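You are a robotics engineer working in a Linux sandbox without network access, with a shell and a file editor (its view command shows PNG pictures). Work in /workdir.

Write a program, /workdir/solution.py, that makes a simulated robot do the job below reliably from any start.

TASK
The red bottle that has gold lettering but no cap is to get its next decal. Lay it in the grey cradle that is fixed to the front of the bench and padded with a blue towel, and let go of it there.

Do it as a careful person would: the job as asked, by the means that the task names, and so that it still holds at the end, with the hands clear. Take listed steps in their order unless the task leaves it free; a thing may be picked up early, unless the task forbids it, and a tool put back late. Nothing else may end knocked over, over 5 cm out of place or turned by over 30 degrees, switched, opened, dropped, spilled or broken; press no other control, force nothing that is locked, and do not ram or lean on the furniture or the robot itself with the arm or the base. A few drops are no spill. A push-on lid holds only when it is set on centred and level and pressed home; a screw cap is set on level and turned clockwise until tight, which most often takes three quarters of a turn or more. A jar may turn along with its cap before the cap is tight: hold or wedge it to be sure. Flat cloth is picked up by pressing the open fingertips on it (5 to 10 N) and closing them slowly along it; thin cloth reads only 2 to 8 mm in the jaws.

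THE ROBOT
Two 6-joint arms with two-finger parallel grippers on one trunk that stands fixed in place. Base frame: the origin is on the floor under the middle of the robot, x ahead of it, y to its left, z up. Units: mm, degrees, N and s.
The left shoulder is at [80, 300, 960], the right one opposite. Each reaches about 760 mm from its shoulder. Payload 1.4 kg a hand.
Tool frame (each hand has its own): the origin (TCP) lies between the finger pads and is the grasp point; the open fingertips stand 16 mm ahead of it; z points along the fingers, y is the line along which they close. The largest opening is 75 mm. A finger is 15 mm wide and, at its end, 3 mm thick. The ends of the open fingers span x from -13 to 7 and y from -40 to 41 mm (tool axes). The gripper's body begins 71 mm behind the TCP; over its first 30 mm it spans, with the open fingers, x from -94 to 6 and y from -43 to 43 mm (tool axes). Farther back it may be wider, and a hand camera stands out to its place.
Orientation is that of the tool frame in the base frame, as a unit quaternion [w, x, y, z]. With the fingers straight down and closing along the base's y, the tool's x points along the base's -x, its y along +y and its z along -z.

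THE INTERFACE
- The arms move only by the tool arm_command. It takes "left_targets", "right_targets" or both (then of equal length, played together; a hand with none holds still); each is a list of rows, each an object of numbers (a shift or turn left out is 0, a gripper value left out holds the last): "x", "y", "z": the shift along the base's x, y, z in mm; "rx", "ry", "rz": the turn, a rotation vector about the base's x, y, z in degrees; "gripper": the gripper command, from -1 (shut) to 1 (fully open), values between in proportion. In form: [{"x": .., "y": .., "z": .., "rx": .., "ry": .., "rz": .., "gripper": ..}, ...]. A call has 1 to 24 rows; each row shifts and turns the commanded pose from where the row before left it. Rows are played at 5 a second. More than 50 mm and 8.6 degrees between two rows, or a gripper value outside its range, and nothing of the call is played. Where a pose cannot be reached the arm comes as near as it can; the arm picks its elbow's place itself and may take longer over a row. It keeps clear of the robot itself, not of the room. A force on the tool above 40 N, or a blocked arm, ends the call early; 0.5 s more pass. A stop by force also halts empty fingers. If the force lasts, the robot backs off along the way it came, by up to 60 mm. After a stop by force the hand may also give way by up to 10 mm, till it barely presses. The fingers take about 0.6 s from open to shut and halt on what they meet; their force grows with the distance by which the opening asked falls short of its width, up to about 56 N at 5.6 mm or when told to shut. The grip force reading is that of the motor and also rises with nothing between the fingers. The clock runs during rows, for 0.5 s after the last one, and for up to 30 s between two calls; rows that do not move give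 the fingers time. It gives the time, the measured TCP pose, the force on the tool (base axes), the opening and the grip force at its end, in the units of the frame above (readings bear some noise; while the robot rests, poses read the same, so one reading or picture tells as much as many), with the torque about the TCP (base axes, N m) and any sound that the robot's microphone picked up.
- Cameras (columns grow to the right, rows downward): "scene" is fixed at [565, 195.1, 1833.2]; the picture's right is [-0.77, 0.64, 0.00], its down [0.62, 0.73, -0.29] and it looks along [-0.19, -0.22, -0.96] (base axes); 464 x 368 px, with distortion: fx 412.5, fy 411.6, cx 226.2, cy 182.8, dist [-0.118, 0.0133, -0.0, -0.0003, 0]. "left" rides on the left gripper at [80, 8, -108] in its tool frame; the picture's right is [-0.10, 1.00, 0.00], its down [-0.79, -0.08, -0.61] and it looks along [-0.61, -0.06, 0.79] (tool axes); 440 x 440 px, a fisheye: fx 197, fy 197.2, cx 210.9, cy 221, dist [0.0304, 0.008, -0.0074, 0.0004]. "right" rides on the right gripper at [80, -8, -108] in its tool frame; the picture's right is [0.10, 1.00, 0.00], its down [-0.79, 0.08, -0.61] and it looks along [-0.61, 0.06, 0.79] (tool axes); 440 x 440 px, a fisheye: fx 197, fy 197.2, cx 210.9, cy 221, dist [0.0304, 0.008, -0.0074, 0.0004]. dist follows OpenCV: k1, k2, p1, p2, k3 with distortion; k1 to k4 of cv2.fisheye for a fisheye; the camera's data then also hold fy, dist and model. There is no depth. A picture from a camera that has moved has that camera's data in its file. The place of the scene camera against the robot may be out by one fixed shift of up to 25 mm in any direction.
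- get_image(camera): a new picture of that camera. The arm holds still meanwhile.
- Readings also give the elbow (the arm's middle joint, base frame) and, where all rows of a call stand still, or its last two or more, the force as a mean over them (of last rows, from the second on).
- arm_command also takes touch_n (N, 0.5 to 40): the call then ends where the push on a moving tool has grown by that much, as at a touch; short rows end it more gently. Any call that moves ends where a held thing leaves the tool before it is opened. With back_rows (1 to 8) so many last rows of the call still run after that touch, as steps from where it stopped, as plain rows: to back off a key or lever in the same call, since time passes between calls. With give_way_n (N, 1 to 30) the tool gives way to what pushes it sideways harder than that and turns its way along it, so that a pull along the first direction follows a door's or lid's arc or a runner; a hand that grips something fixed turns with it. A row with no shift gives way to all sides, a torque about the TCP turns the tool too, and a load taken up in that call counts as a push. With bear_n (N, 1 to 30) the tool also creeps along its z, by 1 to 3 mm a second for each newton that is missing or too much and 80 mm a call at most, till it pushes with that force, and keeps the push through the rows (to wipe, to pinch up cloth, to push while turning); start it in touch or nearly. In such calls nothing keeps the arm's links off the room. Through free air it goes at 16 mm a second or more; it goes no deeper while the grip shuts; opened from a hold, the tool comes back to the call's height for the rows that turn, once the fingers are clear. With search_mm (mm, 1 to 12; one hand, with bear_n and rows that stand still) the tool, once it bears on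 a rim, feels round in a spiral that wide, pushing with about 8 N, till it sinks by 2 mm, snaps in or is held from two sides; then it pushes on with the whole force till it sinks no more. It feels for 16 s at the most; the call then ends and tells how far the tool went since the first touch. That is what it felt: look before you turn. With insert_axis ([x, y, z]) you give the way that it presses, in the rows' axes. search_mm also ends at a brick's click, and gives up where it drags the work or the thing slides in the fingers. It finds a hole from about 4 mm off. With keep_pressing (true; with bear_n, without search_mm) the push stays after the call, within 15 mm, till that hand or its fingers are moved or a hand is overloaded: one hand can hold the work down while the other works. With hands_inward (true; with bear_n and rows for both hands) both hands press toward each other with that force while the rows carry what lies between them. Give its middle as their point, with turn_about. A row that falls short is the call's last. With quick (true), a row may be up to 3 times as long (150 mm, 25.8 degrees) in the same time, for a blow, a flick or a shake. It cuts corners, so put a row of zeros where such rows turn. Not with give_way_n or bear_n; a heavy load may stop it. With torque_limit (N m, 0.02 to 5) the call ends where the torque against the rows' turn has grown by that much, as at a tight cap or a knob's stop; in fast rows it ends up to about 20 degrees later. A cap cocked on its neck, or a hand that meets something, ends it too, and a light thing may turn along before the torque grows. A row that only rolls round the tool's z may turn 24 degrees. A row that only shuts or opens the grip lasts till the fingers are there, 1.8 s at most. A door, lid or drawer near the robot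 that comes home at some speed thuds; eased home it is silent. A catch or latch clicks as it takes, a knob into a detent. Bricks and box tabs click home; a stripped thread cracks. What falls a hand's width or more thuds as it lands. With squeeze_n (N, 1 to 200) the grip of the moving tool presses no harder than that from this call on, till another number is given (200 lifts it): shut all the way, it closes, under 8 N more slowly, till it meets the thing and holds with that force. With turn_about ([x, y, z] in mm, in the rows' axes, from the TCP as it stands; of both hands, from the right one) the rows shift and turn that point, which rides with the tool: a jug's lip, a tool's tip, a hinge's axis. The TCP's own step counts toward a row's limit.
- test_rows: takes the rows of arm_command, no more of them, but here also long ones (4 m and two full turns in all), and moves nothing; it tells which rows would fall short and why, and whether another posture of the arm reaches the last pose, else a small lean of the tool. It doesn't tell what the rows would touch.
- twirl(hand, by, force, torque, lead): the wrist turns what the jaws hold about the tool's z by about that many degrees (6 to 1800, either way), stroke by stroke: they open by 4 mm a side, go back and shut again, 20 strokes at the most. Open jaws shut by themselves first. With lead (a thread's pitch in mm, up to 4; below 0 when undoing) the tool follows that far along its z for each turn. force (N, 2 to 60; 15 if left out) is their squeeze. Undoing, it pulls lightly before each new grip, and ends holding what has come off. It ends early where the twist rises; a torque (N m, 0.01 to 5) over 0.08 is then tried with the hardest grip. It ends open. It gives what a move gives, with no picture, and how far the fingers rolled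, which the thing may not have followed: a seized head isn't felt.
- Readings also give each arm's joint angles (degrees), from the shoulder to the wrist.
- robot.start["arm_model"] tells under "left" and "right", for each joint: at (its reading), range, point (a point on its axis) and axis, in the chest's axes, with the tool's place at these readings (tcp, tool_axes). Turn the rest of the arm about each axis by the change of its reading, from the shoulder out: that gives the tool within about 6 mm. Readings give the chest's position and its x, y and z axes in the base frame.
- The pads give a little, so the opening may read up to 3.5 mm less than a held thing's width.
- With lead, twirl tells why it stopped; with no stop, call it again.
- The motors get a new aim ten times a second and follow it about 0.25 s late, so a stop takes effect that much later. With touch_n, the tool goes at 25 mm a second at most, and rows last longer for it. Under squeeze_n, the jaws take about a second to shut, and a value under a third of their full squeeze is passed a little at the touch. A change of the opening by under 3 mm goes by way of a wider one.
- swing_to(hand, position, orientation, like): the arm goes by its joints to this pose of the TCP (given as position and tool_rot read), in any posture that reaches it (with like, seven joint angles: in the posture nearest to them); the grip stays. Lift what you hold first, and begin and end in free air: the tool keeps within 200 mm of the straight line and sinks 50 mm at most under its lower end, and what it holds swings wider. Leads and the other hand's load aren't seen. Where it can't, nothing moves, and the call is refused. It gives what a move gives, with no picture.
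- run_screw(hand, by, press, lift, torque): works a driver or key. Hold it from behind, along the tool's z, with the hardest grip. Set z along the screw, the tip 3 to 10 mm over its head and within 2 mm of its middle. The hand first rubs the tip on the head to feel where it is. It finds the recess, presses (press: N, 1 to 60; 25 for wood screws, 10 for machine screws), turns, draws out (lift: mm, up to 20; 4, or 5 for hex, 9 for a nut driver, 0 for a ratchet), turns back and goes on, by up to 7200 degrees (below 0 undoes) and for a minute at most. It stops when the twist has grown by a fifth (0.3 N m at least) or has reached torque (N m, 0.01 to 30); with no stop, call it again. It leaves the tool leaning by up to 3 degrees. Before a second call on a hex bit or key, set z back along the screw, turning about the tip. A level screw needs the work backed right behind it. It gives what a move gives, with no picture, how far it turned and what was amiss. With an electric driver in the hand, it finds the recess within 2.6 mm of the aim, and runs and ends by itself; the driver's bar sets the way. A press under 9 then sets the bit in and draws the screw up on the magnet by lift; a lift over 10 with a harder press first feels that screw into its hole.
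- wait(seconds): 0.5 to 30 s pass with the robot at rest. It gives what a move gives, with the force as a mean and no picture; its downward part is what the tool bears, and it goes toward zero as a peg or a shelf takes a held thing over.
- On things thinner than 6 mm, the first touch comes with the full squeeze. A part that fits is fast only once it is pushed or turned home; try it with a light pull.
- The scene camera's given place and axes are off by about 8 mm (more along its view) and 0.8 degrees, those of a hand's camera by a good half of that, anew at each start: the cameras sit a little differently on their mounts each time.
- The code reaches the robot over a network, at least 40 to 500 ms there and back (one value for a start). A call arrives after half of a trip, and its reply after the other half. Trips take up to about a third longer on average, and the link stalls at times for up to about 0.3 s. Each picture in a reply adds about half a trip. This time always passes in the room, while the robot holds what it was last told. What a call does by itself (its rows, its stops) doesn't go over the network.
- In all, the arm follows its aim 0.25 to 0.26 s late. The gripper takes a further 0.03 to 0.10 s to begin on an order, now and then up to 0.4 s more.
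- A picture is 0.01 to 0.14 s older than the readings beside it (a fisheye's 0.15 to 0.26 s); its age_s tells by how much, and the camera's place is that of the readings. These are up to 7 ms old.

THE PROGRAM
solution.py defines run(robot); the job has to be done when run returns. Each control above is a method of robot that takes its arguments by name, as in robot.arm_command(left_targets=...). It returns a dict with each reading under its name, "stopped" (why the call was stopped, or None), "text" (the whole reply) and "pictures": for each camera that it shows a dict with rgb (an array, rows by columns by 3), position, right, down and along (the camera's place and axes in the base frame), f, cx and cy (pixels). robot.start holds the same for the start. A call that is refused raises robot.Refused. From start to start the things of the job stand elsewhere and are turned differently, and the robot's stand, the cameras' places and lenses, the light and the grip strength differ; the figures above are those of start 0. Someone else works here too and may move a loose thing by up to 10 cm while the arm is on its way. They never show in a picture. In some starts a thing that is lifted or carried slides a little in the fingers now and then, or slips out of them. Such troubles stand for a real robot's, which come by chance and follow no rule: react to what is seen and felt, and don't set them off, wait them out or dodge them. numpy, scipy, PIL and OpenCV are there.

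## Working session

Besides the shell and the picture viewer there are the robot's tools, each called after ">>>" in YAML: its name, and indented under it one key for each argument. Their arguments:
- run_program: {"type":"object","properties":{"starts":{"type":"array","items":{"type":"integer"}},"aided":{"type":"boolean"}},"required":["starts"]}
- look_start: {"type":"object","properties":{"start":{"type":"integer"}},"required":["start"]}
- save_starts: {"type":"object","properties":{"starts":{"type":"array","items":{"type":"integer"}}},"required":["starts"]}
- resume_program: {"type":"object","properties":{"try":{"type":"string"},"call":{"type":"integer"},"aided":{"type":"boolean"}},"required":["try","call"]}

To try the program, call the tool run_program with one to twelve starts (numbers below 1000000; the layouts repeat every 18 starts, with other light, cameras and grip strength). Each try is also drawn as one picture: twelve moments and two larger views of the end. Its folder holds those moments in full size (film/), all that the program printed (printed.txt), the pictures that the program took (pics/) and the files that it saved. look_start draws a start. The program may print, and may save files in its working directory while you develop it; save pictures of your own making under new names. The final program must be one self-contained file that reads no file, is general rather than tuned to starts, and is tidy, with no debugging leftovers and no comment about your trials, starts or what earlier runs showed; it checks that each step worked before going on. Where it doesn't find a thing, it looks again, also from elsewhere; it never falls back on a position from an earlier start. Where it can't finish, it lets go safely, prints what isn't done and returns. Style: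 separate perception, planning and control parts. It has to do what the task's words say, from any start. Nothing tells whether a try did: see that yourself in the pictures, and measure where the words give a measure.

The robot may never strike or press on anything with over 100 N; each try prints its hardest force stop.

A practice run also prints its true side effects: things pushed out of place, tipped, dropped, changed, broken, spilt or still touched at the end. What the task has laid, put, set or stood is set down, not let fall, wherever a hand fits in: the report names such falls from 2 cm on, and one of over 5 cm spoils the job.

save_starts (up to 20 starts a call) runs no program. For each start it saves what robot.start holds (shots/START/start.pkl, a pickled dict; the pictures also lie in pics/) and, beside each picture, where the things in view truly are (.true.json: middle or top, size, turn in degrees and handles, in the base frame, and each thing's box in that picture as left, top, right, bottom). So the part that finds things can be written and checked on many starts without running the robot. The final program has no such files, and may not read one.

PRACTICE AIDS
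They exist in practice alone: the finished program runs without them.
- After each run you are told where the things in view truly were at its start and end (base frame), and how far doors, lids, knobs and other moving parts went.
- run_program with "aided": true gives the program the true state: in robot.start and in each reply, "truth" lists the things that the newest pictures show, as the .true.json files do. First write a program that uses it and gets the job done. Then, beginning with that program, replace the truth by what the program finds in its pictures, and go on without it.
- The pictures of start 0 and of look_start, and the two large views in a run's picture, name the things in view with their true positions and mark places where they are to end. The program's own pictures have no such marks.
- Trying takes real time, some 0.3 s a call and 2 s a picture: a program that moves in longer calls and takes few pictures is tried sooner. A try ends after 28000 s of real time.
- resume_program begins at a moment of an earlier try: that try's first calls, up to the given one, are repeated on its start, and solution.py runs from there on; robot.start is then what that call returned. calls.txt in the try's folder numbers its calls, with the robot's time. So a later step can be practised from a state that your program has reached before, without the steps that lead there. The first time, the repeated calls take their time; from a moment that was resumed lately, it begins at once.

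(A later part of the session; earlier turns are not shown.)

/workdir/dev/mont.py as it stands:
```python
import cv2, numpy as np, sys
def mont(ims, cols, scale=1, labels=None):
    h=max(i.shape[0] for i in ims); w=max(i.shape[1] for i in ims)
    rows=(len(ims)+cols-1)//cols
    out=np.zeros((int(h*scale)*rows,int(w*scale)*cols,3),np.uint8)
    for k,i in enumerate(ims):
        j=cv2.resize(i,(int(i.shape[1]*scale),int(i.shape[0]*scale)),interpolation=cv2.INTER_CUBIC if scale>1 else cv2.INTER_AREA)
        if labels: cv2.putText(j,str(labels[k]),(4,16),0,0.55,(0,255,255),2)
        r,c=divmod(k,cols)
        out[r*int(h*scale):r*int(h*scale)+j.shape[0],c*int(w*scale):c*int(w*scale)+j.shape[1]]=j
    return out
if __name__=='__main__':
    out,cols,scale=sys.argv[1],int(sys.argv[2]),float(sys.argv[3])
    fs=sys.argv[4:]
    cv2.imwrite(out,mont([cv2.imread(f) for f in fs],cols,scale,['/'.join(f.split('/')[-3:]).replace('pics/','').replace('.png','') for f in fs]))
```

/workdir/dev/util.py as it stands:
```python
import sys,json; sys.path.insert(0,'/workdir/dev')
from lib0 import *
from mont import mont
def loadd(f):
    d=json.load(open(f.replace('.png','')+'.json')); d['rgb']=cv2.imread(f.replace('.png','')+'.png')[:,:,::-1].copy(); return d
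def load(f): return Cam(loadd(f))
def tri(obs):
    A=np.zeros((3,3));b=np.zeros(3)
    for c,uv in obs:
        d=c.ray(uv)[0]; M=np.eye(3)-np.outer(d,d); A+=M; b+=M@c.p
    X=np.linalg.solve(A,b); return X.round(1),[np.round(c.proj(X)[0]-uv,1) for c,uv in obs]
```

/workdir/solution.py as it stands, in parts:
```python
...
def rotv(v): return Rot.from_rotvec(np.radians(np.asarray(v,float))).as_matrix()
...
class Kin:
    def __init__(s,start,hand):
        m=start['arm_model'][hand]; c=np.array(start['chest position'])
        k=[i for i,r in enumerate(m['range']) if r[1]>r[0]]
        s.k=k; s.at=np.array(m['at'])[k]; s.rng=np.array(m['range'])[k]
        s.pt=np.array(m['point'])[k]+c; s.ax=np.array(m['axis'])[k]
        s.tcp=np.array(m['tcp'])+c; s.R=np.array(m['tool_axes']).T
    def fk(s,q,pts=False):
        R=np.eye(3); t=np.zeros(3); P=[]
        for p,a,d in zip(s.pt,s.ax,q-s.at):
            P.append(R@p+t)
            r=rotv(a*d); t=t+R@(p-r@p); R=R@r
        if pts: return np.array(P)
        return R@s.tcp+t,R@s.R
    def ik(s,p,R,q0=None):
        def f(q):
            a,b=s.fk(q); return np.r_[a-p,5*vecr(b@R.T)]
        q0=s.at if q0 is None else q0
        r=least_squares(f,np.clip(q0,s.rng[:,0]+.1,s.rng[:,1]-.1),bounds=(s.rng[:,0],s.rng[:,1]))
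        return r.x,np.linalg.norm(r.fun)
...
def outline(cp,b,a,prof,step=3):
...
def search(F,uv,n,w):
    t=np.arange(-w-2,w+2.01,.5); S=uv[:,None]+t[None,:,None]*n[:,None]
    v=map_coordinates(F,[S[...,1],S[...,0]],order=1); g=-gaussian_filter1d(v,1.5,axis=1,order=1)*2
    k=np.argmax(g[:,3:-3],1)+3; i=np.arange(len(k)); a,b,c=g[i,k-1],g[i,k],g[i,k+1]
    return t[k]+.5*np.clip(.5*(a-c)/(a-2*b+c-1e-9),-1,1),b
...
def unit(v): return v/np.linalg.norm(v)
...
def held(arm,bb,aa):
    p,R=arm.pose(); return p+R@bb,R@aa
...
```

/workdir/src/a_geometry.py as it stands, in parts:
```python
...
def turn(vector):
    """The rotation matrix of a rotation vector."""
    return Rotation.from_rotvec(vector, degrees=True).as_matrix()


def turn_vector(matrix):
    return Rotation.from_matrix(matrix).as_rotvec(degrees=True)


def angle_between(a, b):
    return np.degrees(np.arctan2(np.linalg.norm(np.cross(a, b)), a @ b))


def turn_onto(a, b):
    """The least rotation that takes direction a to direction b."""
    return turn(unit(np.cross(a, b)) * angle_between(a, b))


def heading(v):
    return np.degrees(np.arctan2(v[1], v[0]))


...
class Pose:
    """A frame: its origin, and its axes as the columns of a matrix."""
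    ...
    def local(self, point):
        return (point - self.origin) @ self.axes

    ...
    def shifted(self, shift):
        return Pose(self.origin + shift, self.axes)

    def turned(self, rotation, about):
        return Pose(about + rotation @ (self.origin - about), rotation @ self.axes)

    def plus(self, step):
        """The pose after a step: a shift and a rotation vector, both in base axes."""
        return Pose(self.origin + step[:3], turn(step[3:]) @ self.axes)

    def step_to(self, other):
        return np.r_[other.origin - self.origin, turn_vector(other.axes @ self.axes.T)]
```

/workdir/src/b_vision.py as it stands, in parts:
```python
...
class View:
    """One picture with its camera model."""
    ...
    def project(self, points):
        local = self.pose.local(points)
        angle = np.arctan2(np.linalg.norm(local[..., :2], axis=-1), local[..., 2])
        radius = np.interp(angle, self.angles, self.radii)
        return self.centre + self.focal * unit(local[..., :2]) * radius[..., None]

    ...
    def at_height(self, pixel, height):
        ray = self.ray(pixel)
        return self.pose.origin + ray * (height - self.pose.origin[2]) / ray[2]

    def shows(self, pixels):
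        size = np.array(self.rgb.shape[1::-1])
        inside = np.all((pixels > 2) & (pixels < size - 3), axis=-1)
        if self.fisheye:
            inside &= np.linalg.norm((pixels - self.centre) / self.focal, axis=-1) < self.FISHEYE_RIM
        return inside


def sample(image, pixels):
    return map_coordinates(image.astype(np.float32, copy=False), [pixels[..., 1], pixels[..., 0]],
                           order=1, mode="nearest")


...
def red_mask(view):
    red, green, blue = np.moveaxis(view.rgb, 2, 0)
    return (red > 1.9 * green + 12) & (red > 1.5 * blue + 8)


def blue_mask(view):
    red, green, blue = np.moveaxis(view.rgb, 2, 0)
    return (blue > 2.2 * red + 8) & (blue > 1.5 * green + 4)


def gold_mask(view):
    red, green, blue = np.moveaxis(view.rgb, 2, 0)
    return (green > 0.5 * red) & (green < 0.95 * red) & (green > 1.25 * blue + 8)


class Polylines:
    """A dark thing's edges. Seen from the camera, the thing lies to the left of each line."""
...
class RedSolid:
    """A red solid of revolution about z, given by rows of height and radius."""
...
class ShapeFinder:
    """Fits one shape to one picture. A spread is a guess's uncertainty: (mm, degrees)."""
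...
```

View /workdir/dev/m3.png

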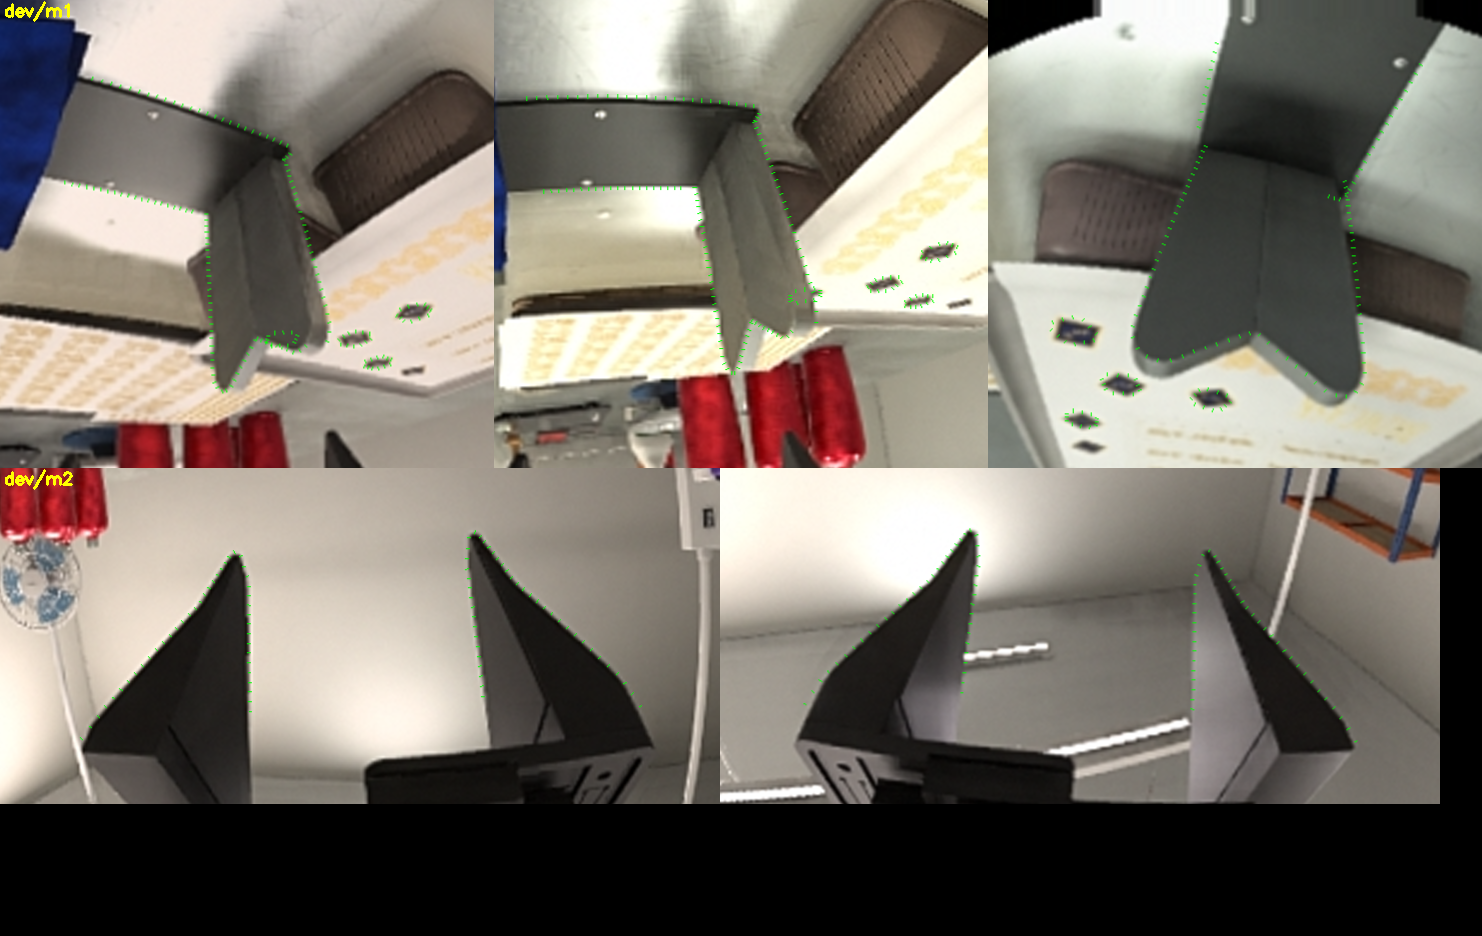

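```bash
cd /workdir
python3 - <<'E'
import sys,re; sys.path.insert(0,'dev')
from util import *
np.set_printoptions(suppress=True,linewidth=170)
st=pickle.load(open('shots/0/start.pkl','rb')); K={h:Kin(st,h) for h in('left','right')}
for run in ('003_start0','002_start0'):
  prev={h:K[h].at for h in K}
  for l in open(f'runs/{run}/printed.txt'):
    m=re.search(r'p \[(.*?)\] err \[(.*?)\] \[(.*?)\] F .* w (\S+) (\S+) q \[(.*?)\]',l)
    if not m: continue
    p,e,w=[np.array(m[i].split(),float) for i in(1,2,3)]; q=np.delete(np.array(m[6].split(','),float),2)
    h=min(K,key=lambda h:np.linalg.norm(K[h].fk(q)[0]-p)); k=K[h]; P,R=k.fk(q)
    qc,_=k.ik(P-e,rotv(-w)@R,q)
    com=np.array([100*.93,0,100*.37]) if h=='left' else np.array([-50,0,20.])
    z=lambda q:(k.fk(q)[0]+k.fk(q)[1]@com)[2]
    arm=np.array([(z(q+np.eye(6)[i]*.01)-z(q))/np.radians(.01) for i in range(6)])
    if run[2]=='3' or h=='right': print(h[0],(P-p).round(0),'lag',(qc-q).round(1),'moved',(q-prev[h]).round(0),arm.round(0) if float(m[5])>9 else '')
    prev[h]=q
E
```

```text
l [ 0. -0.  0.] lag [-0.1 -0.7 -0.6  0.1  0.3  0. ] moved [ -0.  -8. -21.  27.   0.   0.] 
l [-0.  0. -0.] lag [ 0.1  0.4  0.3 -0.4  0.  -0.2] moved [ 10.  -4.  10. -72.   1.   0.] 
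l [ 0. -0. -0.] lag [ 0.1  0.7 -1.  -0.   0.3 -0.2] moved [ 0.  7. -5. -2.  0.  0.] 
l [ 0. -0.  0.] lag [ 0.1  0.9 -1.2  0.2  0.3 -0.1] moved [ 0.  6. -6. -1.  0. -0.] 
l [ 0. -0.  1.] lag [ 0.   0.6 -0.  -0.3  0.2 -0.1] moved [ 0. -0.  0. -0.  0.  0.] 
l [ 0.  0. -0.] lag [ 0.2  0.5 -0.  -0.2  0.3  0.3] moved [-0.  0.  0. -0.  0. -0.] [   0. -511. -467. -215.    1.   -1.]
l [0. 0. 0.] lag [ 0.3 -0.6 -2.7 -3.7  0.4  0.5] moved [ -0.   2. -10.  15.   0.  -0.] [   0. -487. -435. -185.    1.   -1.]
l [ 0. -0. -0.] lag [-0.3 -0.5 -2.5 -3.2 -1.4 -0.4] moved [  8.   4. -20.  16. -15.  -6.] [   0. -484. -415. -182.  -17.    4.]
l [0. 1. 0.] lag [-0.4  0.1 -3.  -1.4 -3.   2. ] moved [ -6.  13. -23.  17. -15.  19.] [   0. -459. -334. -122.  -71.   63.]
r [-0. -0.  0.] lag [ 0.2 -0.8 -0.3  0.2 -0.2  0.3] moved [ -0. -13. -21.  24.  -0.   0.] 
r [0. 1. 0.] lag [-0.1  0.6  0.1 -0.7 -0.5 -0.6] moved [  42.    4.   46. -130.    2.    1.] 
r [-0.  0.  0.] lag [-0.2  1.  -1.4  0.9 -0.   0.2] moved [ -3.  13. -39.  58.  -6.   3.] 
r [-0.  0. -1.] lag [-0.2  0.8  0.2 -0.9  0.1 -0.1] moved [  0.   1.   6. -18.   1.   0.] 
r [ 0. -0. -1.] lag [-0.1  0.7 -0.7  0.1  0.2 -0.1] moved [-0.  2. -3.  2. -0.  0.] 
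r [ 0.  0. -1.] lag [-0.1  0.5 -0.7  0.   0.2 -0. ] moved [ 0.  1. -5.  4. -0.  0.] 
r [ 1. -0. -1.] lag [-0.2  0.5 -0.6 -0.1  0.2 -0.1] moved [ 0.  0. -0.  0.  0.  0.] [   0. -562. -490. -245.   -3.   -0.]
l [ 0.  0. -0.] lag [-0.3  0.1 -1.3  0.4 -0.8  0.1] moved [-0. -0. -2. -2. -2.  2.] 
l [ 0.  0. -1.] lag [-0.3 -1.2  1.  -0.6 -0.5 -0.3] moved [-11. -10.  -1.  16. -10.  -7.] 
r [0. 0. 0.] lag [-0.5 -1.4 -1.7 -1.9  3.3  0.4] moved [-5. -7. -6. 48. 22. 21.] [   0. -438. -398. -146.   53.    0.]
l [0. 0. 0.] lag [ 0.2  0.2  1.  -0.8  0.1 -0.5] moved [ 22.  -4.  52. -49.  -0. -32.] 
r [0. 0. 0.] lag [ 0.2 -0.4 -0.7  0.3 -0.2  0.3] moved [ -0. -13. -20.  24.  -0.   0.] 
r [ 0. -0.  0.] lag [ 0.5  0.5 -0.4 -0.5  0.5  0.5] moved [ 27.  12. -13. -28.  10.  13.] 
r [ 0.  0. -0.] lag [ 0.4  0.4  0.6 -0.9  0.6  0.4] moved [  6.  -1.  21. -37.  17.   5.] 
r [ 0. -0.  0.] lag [ 0.5 -0.4  0.5  0.3  0.7  0.5] moved [ 11. -16.  17.   3.   9.   8.] 
r [0. 0. 0.] lag [-0.1  0.5  0.  -0.3 -0.1 -0.3] moved [-20.  42. -70.  35. -27. -16.] 
```

```bash
cd /workdir; cat > src/c_things.py <<'E'
# ------------------------------------------------------------------------------------------
# Perception: the things of the job
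# ------------------------------------------------------------------------------------------

BENCH_HEIGHT = 880.0

# The bottle's frame: origin in the middle of its foot, z toward its mouth. The red coat ends
# at 186 mm; the clear mouth goes on to 204 mm.
BOTTLE = RedSolid([(0, 29.1), (4, 31.9), (25, 33.9), (50, 36.2), (75, 37.9), (100, 39.3),
                   (125, 40.6), (152.4, 41), (162.2, 39.3), (169.6, 34.5), (180, 13.3),
                   (186, 13.3)], spacing=4)
BOTTLE_RADIUS = 41.0
SHOULDER_HEIGHT = 152.0

# The cradle's frame: origin on the bench under its middle, x from the towel to the notched
# plate, z up. The lines are the edges of base plate and notched plate, as seen from the left.
NOTCH_X = 87.5
CRADLE = Polylines([
    [(100, 26, 2.4), (100, 34.4, 1)],
    [(100, 34.4, 0), (-12, 34.4, 0)],
    [(-5, -34.4, 2.4), (84, -34.4, 2.4)],
    [(NOTCH_X, y, z) for y, z in [(-29.6, 4), (-39.2, 108.9), (-34.9, 116.5), (-27.5, 118.1),
                                  (0, 99.8), (27.5, 118.1), (34.9, 116.5)]],
    [(97.8, 34.9, 116.5), (97.8, 39.2, 108.9), (97.8, 29.6, 4)]], spacing=4)
TOWEL_MIDDLE = np.array([-70.0, 9.0, 40.0])
TOWEL_AREA = 100.0 * 135.0

# The outlines of the open fingers in the tool frame, as the hand's camera sees them.
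FINGER = np.array([(-35, 37.9, -19.5), (-6.1, 37, 14.9), (5.8, 37.5, 15.4), (5.4, 39.5, 14.3),
                   (5.3, 44, -11.3), (6.2, 59.2, -50.2), (14.1, 55.1, -65.6)])
FINGERS = Polylines([FINGER[::-1], FINGER * [1, -1, 1]], spacing=3)
PALM_EDGE = np.array([(14.0, -55.0, -66.0), (14.0, 55.0, -66.0)])


def blobs(mask, least_area=100):
    """The mask's connected patches, each as a mask with its holes filled."""
    mask = cv2.morphologyEx(mask.astype(np.uint8), cv2.MORPH_CLOSE, np.ones((3, 3)))
    contours, _ = cv2.findContours(mask, cv2.RETR_EXTERNAL, cv2.CHAIN_APPROX_SIMPLE)
    return [cv2.drawContours(np.zeros_like(mask), [contour], 0, 1, cv2.FILLED)
            for contour in contours if cv2.contourArea(contour) >= least_area]


def centroid(blob):
    return np.argwhere(blob).mean(axis=0)[::-1]


def pixel_size(view, point):
    return view.pose.local(point)[2] / view.focal[0]


def spot_cradle(scene):
    """The cradle's rough pose, from the towel on it; it points away from the bench's front."""
    towels = []
    for blob in blobs(blue_mask(scene)):
        middle = scene.at_height(centroid(blob), BENCH_HEIGHT + TOWEL_MIDDLE[2])
        share = blob.sum() * pixel_size(scene, middle) ** 2 / TOWEL_AREA
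        if 0.65 < share < 1.5:
            towels.append((abs(share - 1), Pose(middle - TOWEL_MIDDLE, np.eye(3))))
    return min(towels, key=lambda towel: towel[0])[1] if towels else None


def spot_standing_bottles(scene):
    """Rough poses of the red bottles on the bench. Those on the floor look too small."""
    bottles = []
    for blob in blobs(red_mask(scene)):
        hull = cv2.fillConvexPoly(blob.copy(), cv2.convexHull(cv2.findNonZero(blob)), 1)
        _, radius, _, pixel = cv2.minMaxLoc(cv2.distanceTransform(hull, cv2.DIST_L2, 5))
        shoulder = scene.at_height(pixel, BENCH_HEIGHT + SHOULDER_HEIGHT)
        if 0.8 < radius * pixel_size(scene, shoulder) / BOTTLE_RADIUS < 1.2:
            bottles.append(Pose(shoulder - SHOULDER_HEIGHT * UP, np.eye(3)))
    return bottles


def palm_mask(view, tool):
    """The part of a hand's picture that the gripper's body covers."""
    edge = view.project(tool.point(PALM_EDGE))
    corners = np.vstack([edge, edge[::-1] + [0, len(view.rgb)]])
    return cv2.fillConvexPoly(np.zeros(view.rgb.shape[:2], np.uint8), corners.astype(np.int32), 1)


def measure_camera_mount(view, tool):
    """The camera's true pose in the tool frame, from where it sees the open fingers."""
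    fit = ShapeFinder(view, FINGERS).search(tool, (3, 0.3), window=12)
    return fit.pose.inverse() @ view.pose if fit.support > 0.6 else None


def measure_cradle(view, guess):
    behind_bottle = cv2.dilate(red_mask(view).astype(np.uint8), np.ones((5, 5)))
    fit = ShapeFinder(view, CRADLE, behind_bottle).search(guess, (22, 4), window=55)
    return fit.pose if fit.support > 0.6 else None


def measure_bottle(view, tool, guess, spread, window):
    fit = ShapeFinder(view, BOTTLE, palm_mask(view, tool)).search(guess, spread, window)
    return fit.pose if fit.support > 0.45 else None


def facing_side(view, bottle, heights, radii):
    """Pixels on the side of the bottle that faces the camera, at these heights and radii."""
    around = np.radians(heading(bottle.local(view.pose.origin)) + np.arange(-60, 61, 4))
    outward = np.outer(np.cos(around), AHEAD) + np.outer(np.sin(around), LEFT)
    pixels = view.project(bottle.point(np.vstack([h * UP + r * outward for h, r in zip(heights, radii)])))
    return pixels[view.shows(pixels)]


def gold_share(view, bottle):
    """How much of the bottle's body, as far as it shows, is printed in gold."""
    heights = np.arange(15, 150, 2)
    pixels = facing_side(view, bottle, heights, np.interp(heights, *BOTTLE.profile.T))
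    return sample(gold_mask(view), pixels).sum() / max(len(pixels), 1)


E
cat > src/d_planning.py <<'E'
# ------------------------------------------------------------------------------------------
# Planning
# ------------------------------------------------------------------------------------------

NECK_GRIP_HEIGHT = 193.0   # of the TCP over the bottle's foot
NECK_GRIP_ANGLE = 107.0    # between the fingers and the bottle's axis
FOOT_GRIP_HEIGHT = 35.0
FOOT_GRIP_ANGLE = 76.0
OFFER_TILT = 30.0
# Level jaws would let the lying bottle swivel neck down, so the hand is rolled round it.
LAYING_ROLL = 52.0
# Where the bottle's axis runs when it rests in the cradle, in the cradle's frame.
SEAT_NECK = np.array([NOTCH_X, 0.0, 116.0])
SEAT_NECK_HEIGHT = 183.0   # the point of the axis that lies there
SEAT_SLOPE = 15.5


class Chain:
    """An arm's kinematics."""

    def __init__(self, start, side):
        model = start["arm_model"][side]
        chest = Pose(np.array(start["chest position"]), np.array(start["chest axes"]).T)
        self.moving = [low < high for low, high in model["range"]]
        self.home, self.limits, points, axes = (
            np.array(model[key])[self.moving] for key in ("at", "range", "point", "axis"))
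        self.points, self.axes = chest.point(points), unit(axes @ chest.axes.T)
        self.tool = chest @ Pose(np.array(model["tcp"]), turn(turn_vector(np.array(model["tool_axes"]).T)))

    def forward(self, angles):
        """The tool's pose, and its shift (mm) and turn per radian of each joint as columns."""
        frame, points, axes = Pose(np.zeros(3), np.eye(3)), [], []
        for point, axis, change in zip(self.points, self.axes, angles - self.home):
            points.append(frame.point(point))
            axes.append(frame.axes @ axis)
            frame = frame.turned(turn(axes[-1] * change), points[-1])
        tool = frame @ self.tool
        return tool, np.hstack([np.cross(axes, tool.origin - np.array(points)), axes]).T

    def inverse(self, pose, angles=None):
        """Joint angles for a tool pose, or None where it is out of reach."""
        angles = self.home if angles is None else angles
        weights = np.repeat([1, 200], 3)
        for _ in range(60):
            tool, slopes = self.forward(angles)
            step = tool.step_to(pose)
            miss, slopes = weights * np.r_[step[:3], np.radians(step[3:])], weights[:, None] * slopes
            if np.linalg.norm(miss) < 0.05:
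                return angles
            change = np.degrees(np.linalg.solve(slopes.T @ slopes + 25 * np.eye(6), slopes.T @ miss))
            angles = np.clip(angles + change / max(1, np.abs(change).max() / 15), *self.limits.T)
        return None

    def reaches(self, pose):
        """Whether the pose leaves each joint room for corrections, the elbow most of all."""
        angles, room = self.inverse(pose), np.array([5, 5, 25, 6, 6, 6])
        return angles is not None and bool(np.all((angles > self.limits[:, 0] + room)
                                                  & (angles < self.limits[:, 1] - 5)))

    def heading_to(self, point):
        return heading(point - self.points[0])

    def pose_before_shoulder(self, yaw, distance, height, pitch):
        place = self.points[0] * [1, 1, 0] + turn(yaw * UP) @ [distance, 0, height]
        return Pose(place, hand_axes(yaw, pitch))


def hand_axes(yaw, pitch):
    """Jaws level, camera below, fingers pitched down by so many degrees."""
    return turn(yaw * UP) @ turn((pitch + 90) * LEFT)


def grip_pose(bottle, height, angle, side):
    """The tool on the bottle's axis, pointing along side as nearly as the angle allows."""
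    closing = unit(np.cross(bottle.z, side))
    fingers = turn(closing * angle) @ bottle.z
    return Pose(bottle.point(height * UP), np.column_stack([np.cross(closing, fingers), closing, fingers]))


def neck_grip(bottle, yaw):
    return grip_pose(bottle, NECK_GRIP_HEIGHT, NECK_GRIP_ANGLE, turn(yaw * UP) @ AHEAD)


def foot_grip(bottle, yaw, height=FOOT_GRIP_HEIGHT):
    return grip_pose(bottle, height, FOOT_GRIP_ANGLE, turn(yaw * UP) @ AHEAD)


def backed(tool, distance):
    return tool.shifted(-distance * tool.z)


def bottle_lookout(bottle, yaw):
    """From here the hand sees all of a standing bottle, with the fingers above its top."""
    return Pose(bottle.origin + turn(yaw * UP) @ [-100, 0, 265], hand_axes(yaw, 30))


def cradle_lookouts(cradle):
    """Poses from which the left camera sees cradle and bottle from the side, the best first."""
    places = [((-15, 120, 205), -62, 35), ((-45, 125, 195), -52, 31), ((-10, 150, 195), -70, 30),
              ((-70, 120, 185), -42, 27)]
    return [cradle @ Pose(np.array(place, float), hand_axes(yaw, pitch)) for place, yaw, pitch in places]


def plan_offer(cradle, giver, taker, droop):
    """The giving hand's pose and the taking hand's yaw, over the free bench beside the cradle."""
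    for ahead in (10, -10, -30, -50, -70):
        foot = cradle.point([ahead, 200, 135 + droop])
        yaw = taker.heading_to(foot) + 8
        bottle = Pose(foot, turn(yaw * UP) @ turn(OFFER_TILT * LEFT))
        offer = neck_grip(bottle, yaw - 90)
        if giver.reaches(offer.shifted(20 * UP)) and taker.reaches(foot_grip(bottle, yaw)):
            return offer, yaw
    return None


def seat(cradle, foot_lift=0.0, neck_lift=0.0):
    """The bottle's pose in the cradle, or so far above it."""
    slope = SEAT_SLOPE + np.degrees((neck_lift - foot_lift) / SEAT_NECK_HEIGHT)
    axes = turn((90 - slope) * LEFT)
    return cradle @ Pose(SEAT_NECK + neck_lift * UP - SEAT_NECK_HEIGHT * axes[:, 2], axes)


def laying_grip(bottle):
    side = turn(LAYING_ROLL * bottle.z) @ -UP
    return grip_pose(bottle, FOOT_GRIP_HEIGHT, FOOT_GRIP_ANGLE, side)


def misses(cradle, bottle, goal):
    """How far the bottle's foot and neck are from the goal's, in the cradle's axes."""
    ends = [0 * UP, SEAT_NECK_HEIGHT * UP]
    return (bottle.point(ends) - goal.point(ends)) @ cradle.axes


def corrected_tool(tool, cradle, bottle, goal):
    """The holding tool's pose that takes the bottle to the goal; the camera's tilt drops out."""
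    level = turn_onto(cradle.z, UP)
    shift = level @ (goal.point(FOOT_GRIP_HEIGHT * UP) - bottle.point(FOOT_GRIP_HEIGHT * UP))
    return tool.turned(turn_onto(level @ bottle.z, level @ goal.z), tool.origin).shifted(shift)


E
cat > src/e_arm.py <<'E'
# ------------------------------------------------------------------------------------------
# Control: the arms
# ------------------------------------------------------------------------------------------

BOTTLE_WEIGHT = 4.7
BOTTLE_CENTRE_OF_MASS = 90.0 * UP
JOINT_STIFFNESS = np.array([80.0, 80.0, 80.0, 12.0, 9.0, 9.0])   # N m per radian
JOINT_LAG = np.array([0.25, 0.6, 0.7, 0.4, 0.35, 0.3])           # degrees that friction costs
BRISK, STEADY, GENTLE = (42.0, 7.5), (26.0, 5.0), (10.0, 2.5)    # most mm and degrees in a row
MOST_ROWS = 24


class Trouble(Exception):
    """A step did not work."""


class Arm:
    """Moves one soft arm, aiming beyond the goal by what load and friction will take away."""

    def __init__(self, robot, side, readings):
        self.robot, self.side, self.readings = robot, side, readings
        self.chain = Chain(robot.start, side)
        self.command = self.pose
        self.trim = np.zeros(6)   # joint offsets learnt while settling
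        self.held = None          # the bottle's pose in the tool frame
        self.load = 0.0           # the share of its weight that this arm bears
        self.mount = None         # the camera's measured pose in the tool frame

    @property
    def pose(self):
        w, x, y, z = self.readings[self.side + "_tool_rot"]
        return Pose(np.array(self.readings[self.side + "_position"], float),
                    Rotation.from_quat([x, y, z, w]).as_matrix())

    @property
    def opening(self):
        return self.readings[self.side + "_gripper_width"]

    def look(self):
        view = View(self.robot.get_image(camera=self.side)["pictures"][self.side])
        if self.mount is None and self.opening > 74:
            self.mount = measure_camera_mount(view, self.pose)
        if self.mount is not None:
            view.pose = self.pose @ self.mount
        return view

    def grip(self, value):
        self._play([{"gripper": value}] * 3)

    def move(self, goal, pace=BRISK):
        """A straight move that eases in and out."""
        step = self.command.step_to(self._aim(goal))
        size = max(np.linalg.norm(step[:3]) / pace[0], np.linalg.norm(step[3:]) / pace[1])
        calls = int(size // (MOST_ROWS - 4)) + 1
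        count = int(np.ceil(size / calls)) + 3
        shares = np.minimum(np.minimum(np.arange(count), np.arange(count)[::-1]) + 1, 4.0)
        rows = [dict(zip(("x", "y", "z", "rx", "ry", "rz"), map(float, step * share / calls)))
                for share in shares / shares.sum()]
        for _ in range(calls):
            self._play(rows)
            self.command = self.command.plus(step / calls)

    def settle(self, goal, pace=GENTLE, within=2.0):
        """Move, then correct by the readings."""
        self.move(goal, pace)
        for _ in range(4):
            step = self.pose.step_to(goal)
            wanted, reached = self._angles(goal), self._angles(self.pose)
            if wanted is None or reached is None or np.linalg.norm(step * np.repeat([1, 2], 3)) < within:
                return
            self.trim = np.clip(self.trim + 0.6 * (wanted - reached), -2 * JOINT_LAG - 0.5, 2 * JOINT_LAG + 0.5)
            self.move(goal, GENTLE)

    def _angles(self, pose):
        return self.chain.inverse(pose, np.array(self.readings[self.side + "_joint angles"])[self.chain.moving])

    def _aim(self, goal):
        back = goal.step_to(self.pose)
        last_stretch = back / max(1, np.linalg.norm(back * np.repeat([1, 3], 3)) / 20)
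        angles, before = self._angles(goal), self._angles(goal.plus(last_stretch))
        if angles is None or before is None:
            return goal
        offset = self.trim + JOINT_LAG * np.tanh((angles - before) / 0.2)
        if self.load:
            slopes = self.chain.forward(angles)[1]
            force = self.load * BOTTLE_WEIGHT * UP
            lever = goal.axes @ self.held.point(BOTTLE_CENTRE_OF_MASS)
            torques = np.r_[force, np.cross(lever, force)] @ slopes / 1000
            offset = offset + np.degrees(torques / JOINT_STIFFNESS)
        return self.chain.forward(angles + offset)[0]

    def _play(self, rows):
        try:
            reply = self.robot.arm_command(**{self.side + "_targets": rows})
        except self.robot.Refused as refusal:
            raise Trouble(f"the {self.side} arm refused a move: {refusal}") from refusal
        self.readings.update(reply)
        if reply["stopped"]:
            self.trim = np.zeros(6)
            self.command = self._aim(self.pose)
            raise Trouble(f"the {self.side} arm was stopped: {reply['stopped']}")


E
cat > src/f_job.py <<'E'
# ------------------------------------------------------------------------------------------
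# Control: the job
# ------------------------------------------------------------------------------------------

OPEN, SHUT = 1.0, -1.0
NECK_OPENINGS = (21.0, 33.0)
FOOT_OPENINGS = (62.0, 74.3)


def require(found, complaint):
    if found is None or found is False:
        raise Trouble(complaint)
    return found


class Job:
    def __init__(self, robot):
        self.robot = robot
        readings = dict(robot.start)
        self.left, self.right = Arm(robot, "left", readings), Arm(robot, "right", readings)
        self.cradle = None
        self.droop = 0.0

    def scene(self):
        return View(self.robot.get_image(camera="scene")["pictures"]["scene"])

    def see_bottle(self, arm, guess, spread, window):
        return require(measure_bottle(arm.look(), arm.pose, guess, spread, window),
                       f"the {arm.side} camera does not see the bottle where it should be")

    def check_hold(self, arm, openings):
        require(openings[0] < arm.opening < openings[1],
                f"the {arm.side} hand does not hold the bottle (opening {arm.opening} mm)")

    def raise_hands(self):
        for arm in (self.left, self.right):
            yaw = arm.chain.heading_to(arm.pose.origin)
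            arm.move(arm.chain.pose_before_shoulder(yaw, 235, BENCH_HEIGHT + 170, 72))
            arm.move(arm.chain.pose_before_shoulder(0, 250, BENCH_HEIGHT + 275, 30))
            arm.look()

    def pick(self, bottle):
        arm = self.left
        yaw = arm.chain.heading_to(bottle.origin)
        arm.move(bottle_lookout(bottle, yaw))
        view = arm.look()
        bottle = require(measure_bottle(view, arm.pose, bottle, (25, 3), 70), "no bottle")
        print("gold", gold_share(view, bottle))
        yaw = arm.chain.heading_to(bottle.origin)
        arm.move(backed(neck_grip(bottle, yaw), 40).shifted(10 * UP), STEADY)
        bottle = self.see_bottle(arm, bottle, (8, 2), 30)
        for _ in range(3):
            arm.settle(neck_grip(bottle, yaw))
            bottle = self.see_bottle(arm, bottle, (5, 1.5), 20)
            if np.linalg.norm(neck_grip(bottle, yaw).origin - arm.pose.origin) < 2.5:
                break
        self.droop = np.clip(bottle.origin[2] - BENCH_HEIGHT, 0, 35)
        arm.grip(SHUT)
        self.check_hold(arm, NECK_OPENINGS)
        arm.held, arm.load = arm.pose.inverse() @ bottle, 1.0
        arm.move(arm.pose.shifted(70 * UP), GENTLE)
        self.check_hold(arm, NECK_OPENINGS)

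    def hand_over(self):
        giver, taker = self.left, self.right
        offer, yaw = require(plan_offer(self.cradle, giver.chain, taker.chain, self.droop),
                             "the hands cannot meet")
        giver.move(offer, STEADY)
        self.check_hold(giver, NECK_OPENINGS)
        bottle = self.see_bottle(giver, giver.pose @ giver.held, (4, 2), 20)
        taker.move(backed(foot_grip(bottle, yaw, 25), 95))
        bottle = self.see_bottle(taker, bottle, (20, 4), 60)
        for height, distance in ((5, 42), (2, 0), (FOOT_GRIP_HEIGHT, 0)):
            for _ in range(2):
                self.check_hold(giver, NECK_OPENINGS)
                taker.settle(backed(foot_grip(bottle, yaw, height), distance))
                bottle = self.see_bottle(taker, bottle, (5, 1.5), 20)
                if np.linalg.norm(backed(foot_grip(bottle, yaw, height), distance).origin - taker.pose.origin) < 3.5:
                    break
        taker.grip(SHUT)
        self.check_hold(taker, FOOT_OPENINGS)
        taker.held = taker.pose.inverse() @ bottle
        taken, given = taker.pose, giver.pose
        for share in (0.5, 1.0):
            taker.load, giver.load = share, 1 - share
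            taker.move(taken, GENTLE)
            giver.move(given, GENTLE)
        giver.grip(OPEN)
        giver.held = None
        giver.move(backed(given, 90), STEADY)
        self.check_hold(taker, FOOT_OPENINGS)

    def watch_cradle(self):
        for lookout in filter(self.left.chain.reaches, cradle_lookouts(self.cradle)):
            self.left.move(lookout)
            cradle = measure_cradle(self.left.look(), self.cradle)
            if cradle is not None:
                return cradle
        raise Trouble("the left camera does not find the cradle")

    def lay(self):
        arm = self.right
        bottle = seat(self.cradle, 70, 90)
        arm.move(laying_grip(bottle), STEADY)
        self.check_hold(arm, FOOT_OPENINGS)
        cradle = self.watch_cradle()
        bottle = self.see_bottle(self.left, seat(cradle, 55, 65), (22, 7), 50)
        for lift, within in ((30, 8), (8, 3)):
            goal = seat(cradle, lift, lift)
            for _ in range(4):
                arm.settle(corrected_tool(arm.pose, cradle, bottle, goal))
                self.check_hold(arm, FOOT_OPENINGS)
                bottle = self.see_bottle(self.left, goal, (8, 4), 25)
                print("miss", lift, misses(cradle, bottle, goal).round(1).tolist())
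                if np.abs(misses(cradle, bottle, goal)).max() < within:
                    break
        arm.load, arm.trim = 0.0, np.zeros(6)
        arm.move(corrected_tool(arm.pose, cradle, bottle, seat(cradle)), (4, 1))
        bottle = self.see_bottle(self.left, seat(cradle), (8, 4), 25)
        print("down", misses(cradle, bottle, seat(cradle)).round(1).tolist())
        arm.move(arm.pose, GENTLE)
        arm.grip(OPEN)
        arm.held = None
        bottle = self.see_bottle(self.left, seat(cradle), (8, 4), 25)
        print("open", misses(cradle, bottle, seat(cradle)).round(1).tolist())
        arm.move(backed(arm.pose, 60), GENTLE)
        bottle = self.see_bottle(self.left, seat(cradle), (8, 4), 25)
        print("free", misses(cradle, bottle, seat(cradle)).round(1).tolist())


def run(robot):
    job = Job(robot)
    try:
        job.raise_hands()
        scene = job.scene()
        job.cradle = require(spot_cradle(scene), "no cradle")
        bottles = [b for b in spot_standing_bottles(scene) if job.left.chain.reaches(neck_grip(b, job.left.chain.heading_to(b.origin)))]
        print([b.origin.round() for b in bottles])
        job.pick(bottles[0])
        job.hand_over()
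        job.lay()
    except Trouble as trouble:
        print("TROUBLE", trouble)
        job.scene()
E
cat > dev/trace.py <<'E'


# ---- dev tracing
import pickle as _pk
np.set_printoptions(suppress=True, linewidth=200)
_LOG=[]; _FITS=[]; _last={}
import builtins as _b
def print(*a): _LOG.append(' '.join(map(str,a))); _b.print(*a)
_search=ShapeFinder.search
def _s(self,guess,spread,window,starts=None):
    f=_search(self,guess,spread,window,starts)
    name={id(BOTTLE):'BOTTLE',id(CRADLE):'CRADLE',id(FINGERS):'FINGERS'}[id(self.shape)]
    extra=''
    if name=='BOTTLE' and _last['cam']!='scene':
        h=_last['arm'].pose.inverse()@f.pose; hh=-h.origin@h.z
        extra=f"c {f.pose.point(102*UP).round(1)} tilt {angle_between(f.pose.z,UP):.1f} | h {hh:.1f} off {h.point(hh*UP).round(1)} alpha {np.degrees(np.arctan2(-h.z[0],h.z[2])):.1f} side {np.degrees(h.z[1]):.1f}"
        if 'cr' in _last and _last['cam']=='left': q=_last['cr'].inverse()@f.pose; extra=f"in cradle {q.point(102*UP).round(1)} tilt {angle_between(q.z,UP):.1f} hd {heading(q.z):.1f}"
    if name=='CRADLE': _last['cr']=f.pose
    _LOG.append(f"   fit#{len(_FITS)} {name} {f.support:.2f} d {guess.step_to(f.pose).round(1)} {extra}")
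    _FITS.append(dict(name=name,pic=_last['pic'],cam=_last['cam'],view=(self.view.pose.origin,self.view.pose.axes),guess=(guess.origin,guess.axes),fit=(f.pose.origin,f.pose.axes),support=f.support,spread=spread,window=window,hidden=None if self.hidden is None else np.packbits(self.hidden>0),truth=_last.get('t')))
    return f
ShapeFinder.search=_s
_look=Arm.look
def _l(self): _last['arm']=self; return _look(self)
Arm.look=_l
_move=Arm.move
def _m(self,goal,*a,**k):
    if self.side=='left': _last.pop('cr',None)
    try: _move(self,goal,*a,**k)
    finally: _LOG.append(f"[{_last['n']}] {self.readings['clock']} {self.side[0]} to {goal.origin.round()} err {goal.step_to(self.pose).round(1)} F {self.readings[self.side+'_wrist_force']} w {self.opening} {self.readings[self.side+'_gripper_force']} load {self.load}"+('' if self._angles(goal) is not None else ' UNREACH'))
Arm.move=_m
class _R:
    def __init__(s,r): s.r=r; s.start=r.start; s.Refused=r.Refused; _last['n']=0
    def __getattr__(s,n):
        def f(**k):
            r=getattr(s.r,n)(**k); _last['n']+=1
            if n=='get_image':
                _last['pic']=r['pictures'][k['camera']]; _last['cam']=k['camera']; T={t['name']:t for t in r.get('truth',[])}
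                if 'bottle cradle' in T: _last['C']=np.array(T['bottle cradle']['top'])-[0,0,32]
                t=_last['t']=T.get('decorated bottle')
                _LOG.append(f"[{_last['n']}]  pic {k['camera']}"+(f" TRUE {t['centre']} rel {t['centre']-_last.get('C',0*UP)} tilt {t['tilt']} yaw {t['yaw']}" if t else ''))
            else:
                odd=[l for l in r['text'].split('\n') if not l.startswith(('left','right','chest','clock'))]
                if odd or r['stopped']: _LOG.append(f"   !! {r['stopped']} {odd}")
                rows=k.get('left_targets') or k.get('right_targets')
                if rows and 'gripper' in rows[0]: _LOG.append(f"[{_last['n']}] grip {list(k)[0]} {rows[-1]['gripper']} -> {r['left_gripper_width']} {r['right_gripper_width']}")
            return r
        return f
_run=run
def run(robot):
    try: _run(_R(robot))
    finally:
        open('trace.txt','w').write('\n'.join(_LOG)+'\n'); _pk.dump(_FITS,open('fits.pkl','wb'))
E
cat > dev/build.sh <<'E'
cd /workdir; cat src/[a-z]_*.py > solution.py; [ "$1" = final ] || cat dev/trace.py $1 >> solution.py; python3 -c "import ast;ast.parse(open('solution.py').read())"
E
cat > dev/showfits.py <<'E'
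import sys; sys.path[:0]=['/workdir/dev']
import pickle,glob
from mont import mont
exec(''.join(open(f).read() for f in sorted(glob.glob('/workdir/src/[a-z]_*.py'))))
def drawfit(f,k=1.3,pose=None):
    v=View(f['pic']); v.pose=Pose(*f['view']); sh=globals()[f['name']]
    im=cv2.resize(v.rgb[:320,:,::-1].astype(np.uint8),None,fx=k,fy=k,interpolation=cv2.INTER_CUBIC)
    for p in ShapeFinder(v,sh).outline(pose or Pose(*f['fit']))[1]: cv2.circle(im,tuple(np.rint((p+.5)*k-.5).astype(int)),1,(0,255,0),-1)
    return im
if __name__=='__main__':
    ims=[];lab=[]
    for a in sys.argv[1:]:
        r,ks=a.split(':'); F=pickle.load(open(f'/workdir/runs/{r}/fits.pkl','rb'))
        for k in map(int,ks.split(',')): ims.append(drawfit(F[k],1.1)); lab.append(f"{r} {k} {F[k]['support']:.2f}")
    cv2.imwrite('/workdir/dev/m1.png',mont(ims,min(3,len(ims)),1,lab))
E
sh dev/build.sh; python3 - <<'E'
import sys,json; sys.path.insert(0,'dev')
from showfits import *
np.set_printoptions(suppress=True,linewidth=170)
for s in range(18):
    st=pickle.load(open(f'shots/{s}/start.pkl','rb')); v=View(st['pictures']['scene']); T={t['name']:t for t in json.load(open(f'shots/{s}/pics/000_scene.true.json'))['things']}
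    L,R=Chain(st,'left'),Chain(st,'right'); c=spot_cradle(v); B=spot_standing_bottles(v)
    b=[b for b in B if L.reaches(neck_grip(b,L.heading_to(b.origin)))]
    o=plan_offer(c,L,R,25); h=laying_grip(seat(c,70,90)); pv=None
    if o:
        bt=Pose(np.zeros(3),turn(o[1]*UP)@turn(30*LEFT)); g=foot_grip(bt,o[1]); a=g.axes.T@bt.z
        pv=[round(float(abs(np.cross((q:=g.plus(g.step_to(h)*t)).axes@a,UP)@q.axes[:,1])),2) for t in (0,.5,1)]
    print(s,(c.origin-T['bottle cradle']['top'])[:2].round(),len(B),[(x.origin-T['decorated bottle']['centre'])[:2].round().tolist() for x in b],L.reaches(bottle_lookout(b[0],0)),o and (o[0].origin-c.origin).round(),[int(L.reaches(p)) for p in cradle_lookouts(c)],R.inverse(h).round(),pv)
E
```

```text
0 [ -5. -19.] 1 [[-8.0, -23.0]] True [ 72. 274. 327.] [1, 1, 1, 1] [  7.   0. 114.  17.  45.  24.] [0.5, 0.58, 0.57]
1 [28.  4.] 1 [[25.0, 0.0]] True [ 73. 273. 327.] [1, 1, 1, 1] [ 10.   8. 106.  15.  47.  27.] [0.5, 0.58, 0.57]
2 [16. 19.] 2 [[18.0, 13.0]] True [ 27. 278. 327.] [1, 1, 1, 1] [18. 19. 94. 13. 54. 33.] [0.5, 0.57, 0.57]
3 [ 30. -20.] 1 [[32.0, -21.0]] True [  6. 279. 327.] [1, 1, 1, 1] [19. 22. 89. 14. 54. 34.] [0.5, 0.57, 0.57]
4 [-2. 25.] 3 [[-1.0, 25.0]] True [ 64. 280. 327.] [1, 1, 1, 1] [ 17.  -9. 123.  11.  53.  32.] [0.5, 0.57, 0.57]
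5 [-10.  22.] 3 [[-5.0, 13.0]] True [ 46. 278. 327.] [1, 1, 1, 1] [ 19.  13. 101.  11.  55.  34.] [0.5, 0.57, 0.57]
6 [-3. 16.] 3 [[-3.0, 12.0]] True [ 65. 280. 327.] [1, 1, 1, 1] [ 21.   4. 111.   8.  56.  35.] [0.5, 0.57, 0.57]
7 [16. 26.] 3 [[15.0, 21.0]] True [  1. 282. 327.] [1, 1, 1, 1] [25. 23. 89. 11. 60. 38.] [0.5, 0.56, 0.57]
8 [ 5. 11.] 2 [[10.0, 10.0]] True [ 70. 275. 327.] [1, 1, 1, 1] [ 12.   3. 111.  13.  49.  28.] [0.5, 0.57, 0.57]
9 [3. 7.] 4 [[0.0, 5.0]] True [ 45. 280. 327.] [1, 1, 1, 1] [23. 19. 94. 10. 58. 37.] [0.5, 0.57, 0.57]
10 [  1. -10.] 1 [[0.0, -10.0]] True [ 72. 274. 327.] [1, 1, 1, 1] [  8.   2. 113.  16.  46.  26.] [0.5, 0.58, 0.57]
11 [-5. -2.] 1 [[-5.0, 7.0]] True [ 49. 277. 327.] [1, 1, 1, 1] [ 16.  13. 101.  12.  52.  32.] [0.5, 0.57, 0.57]
12 [-12.  24.] 2 [[-12.0, 24.0]] True [ 63. 281. 327.] [1, 1, 1, 1] [ 23.   3. 113.   8.  58.  36.] [0.5, 0.57, 0.57]
13 [ 2. -7.] 2 [[1.0, -8.0], [-339.0, 185.0]] True [-11. 276. 327.] [1, 1, 1, 1] [13. 25. 84. 18. 50. 30.] [0.5, 0.57, 0.57]
14 [-13.  10.] 4 [[-342.0, 191.0], [-10.0, 7.0]] False [ 69. 277. 327.] [1, 1, 1, 1] [ 18.  12. 102.  11.  54.  33.] [0.5, 0.57, 0.57]
15 [1. 6.] 4 [[-2.0, 4.0]] True [ 49. 277. 327.] [1, 1, 1, 1] [17. 15. 99. 12. 53. 32.] [0.5, 0.57, 0.57]
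16 [-14.   5.] 3 [[-14.0, 7.0]] True [ 59. 283. 327.] [1, 1, 1, 1] [ 23.  -9. 124.   8.  58.  37.] [0.5, 0.56, 0.57]
17 [34. -9.] 2 [[33.0, -8.0]] True [ 70. 275. 327.] [1, 1, 1, 1] [ 15.  10. 104.  12.  52.  31.] [0.5, 0.57, 0.57]
```

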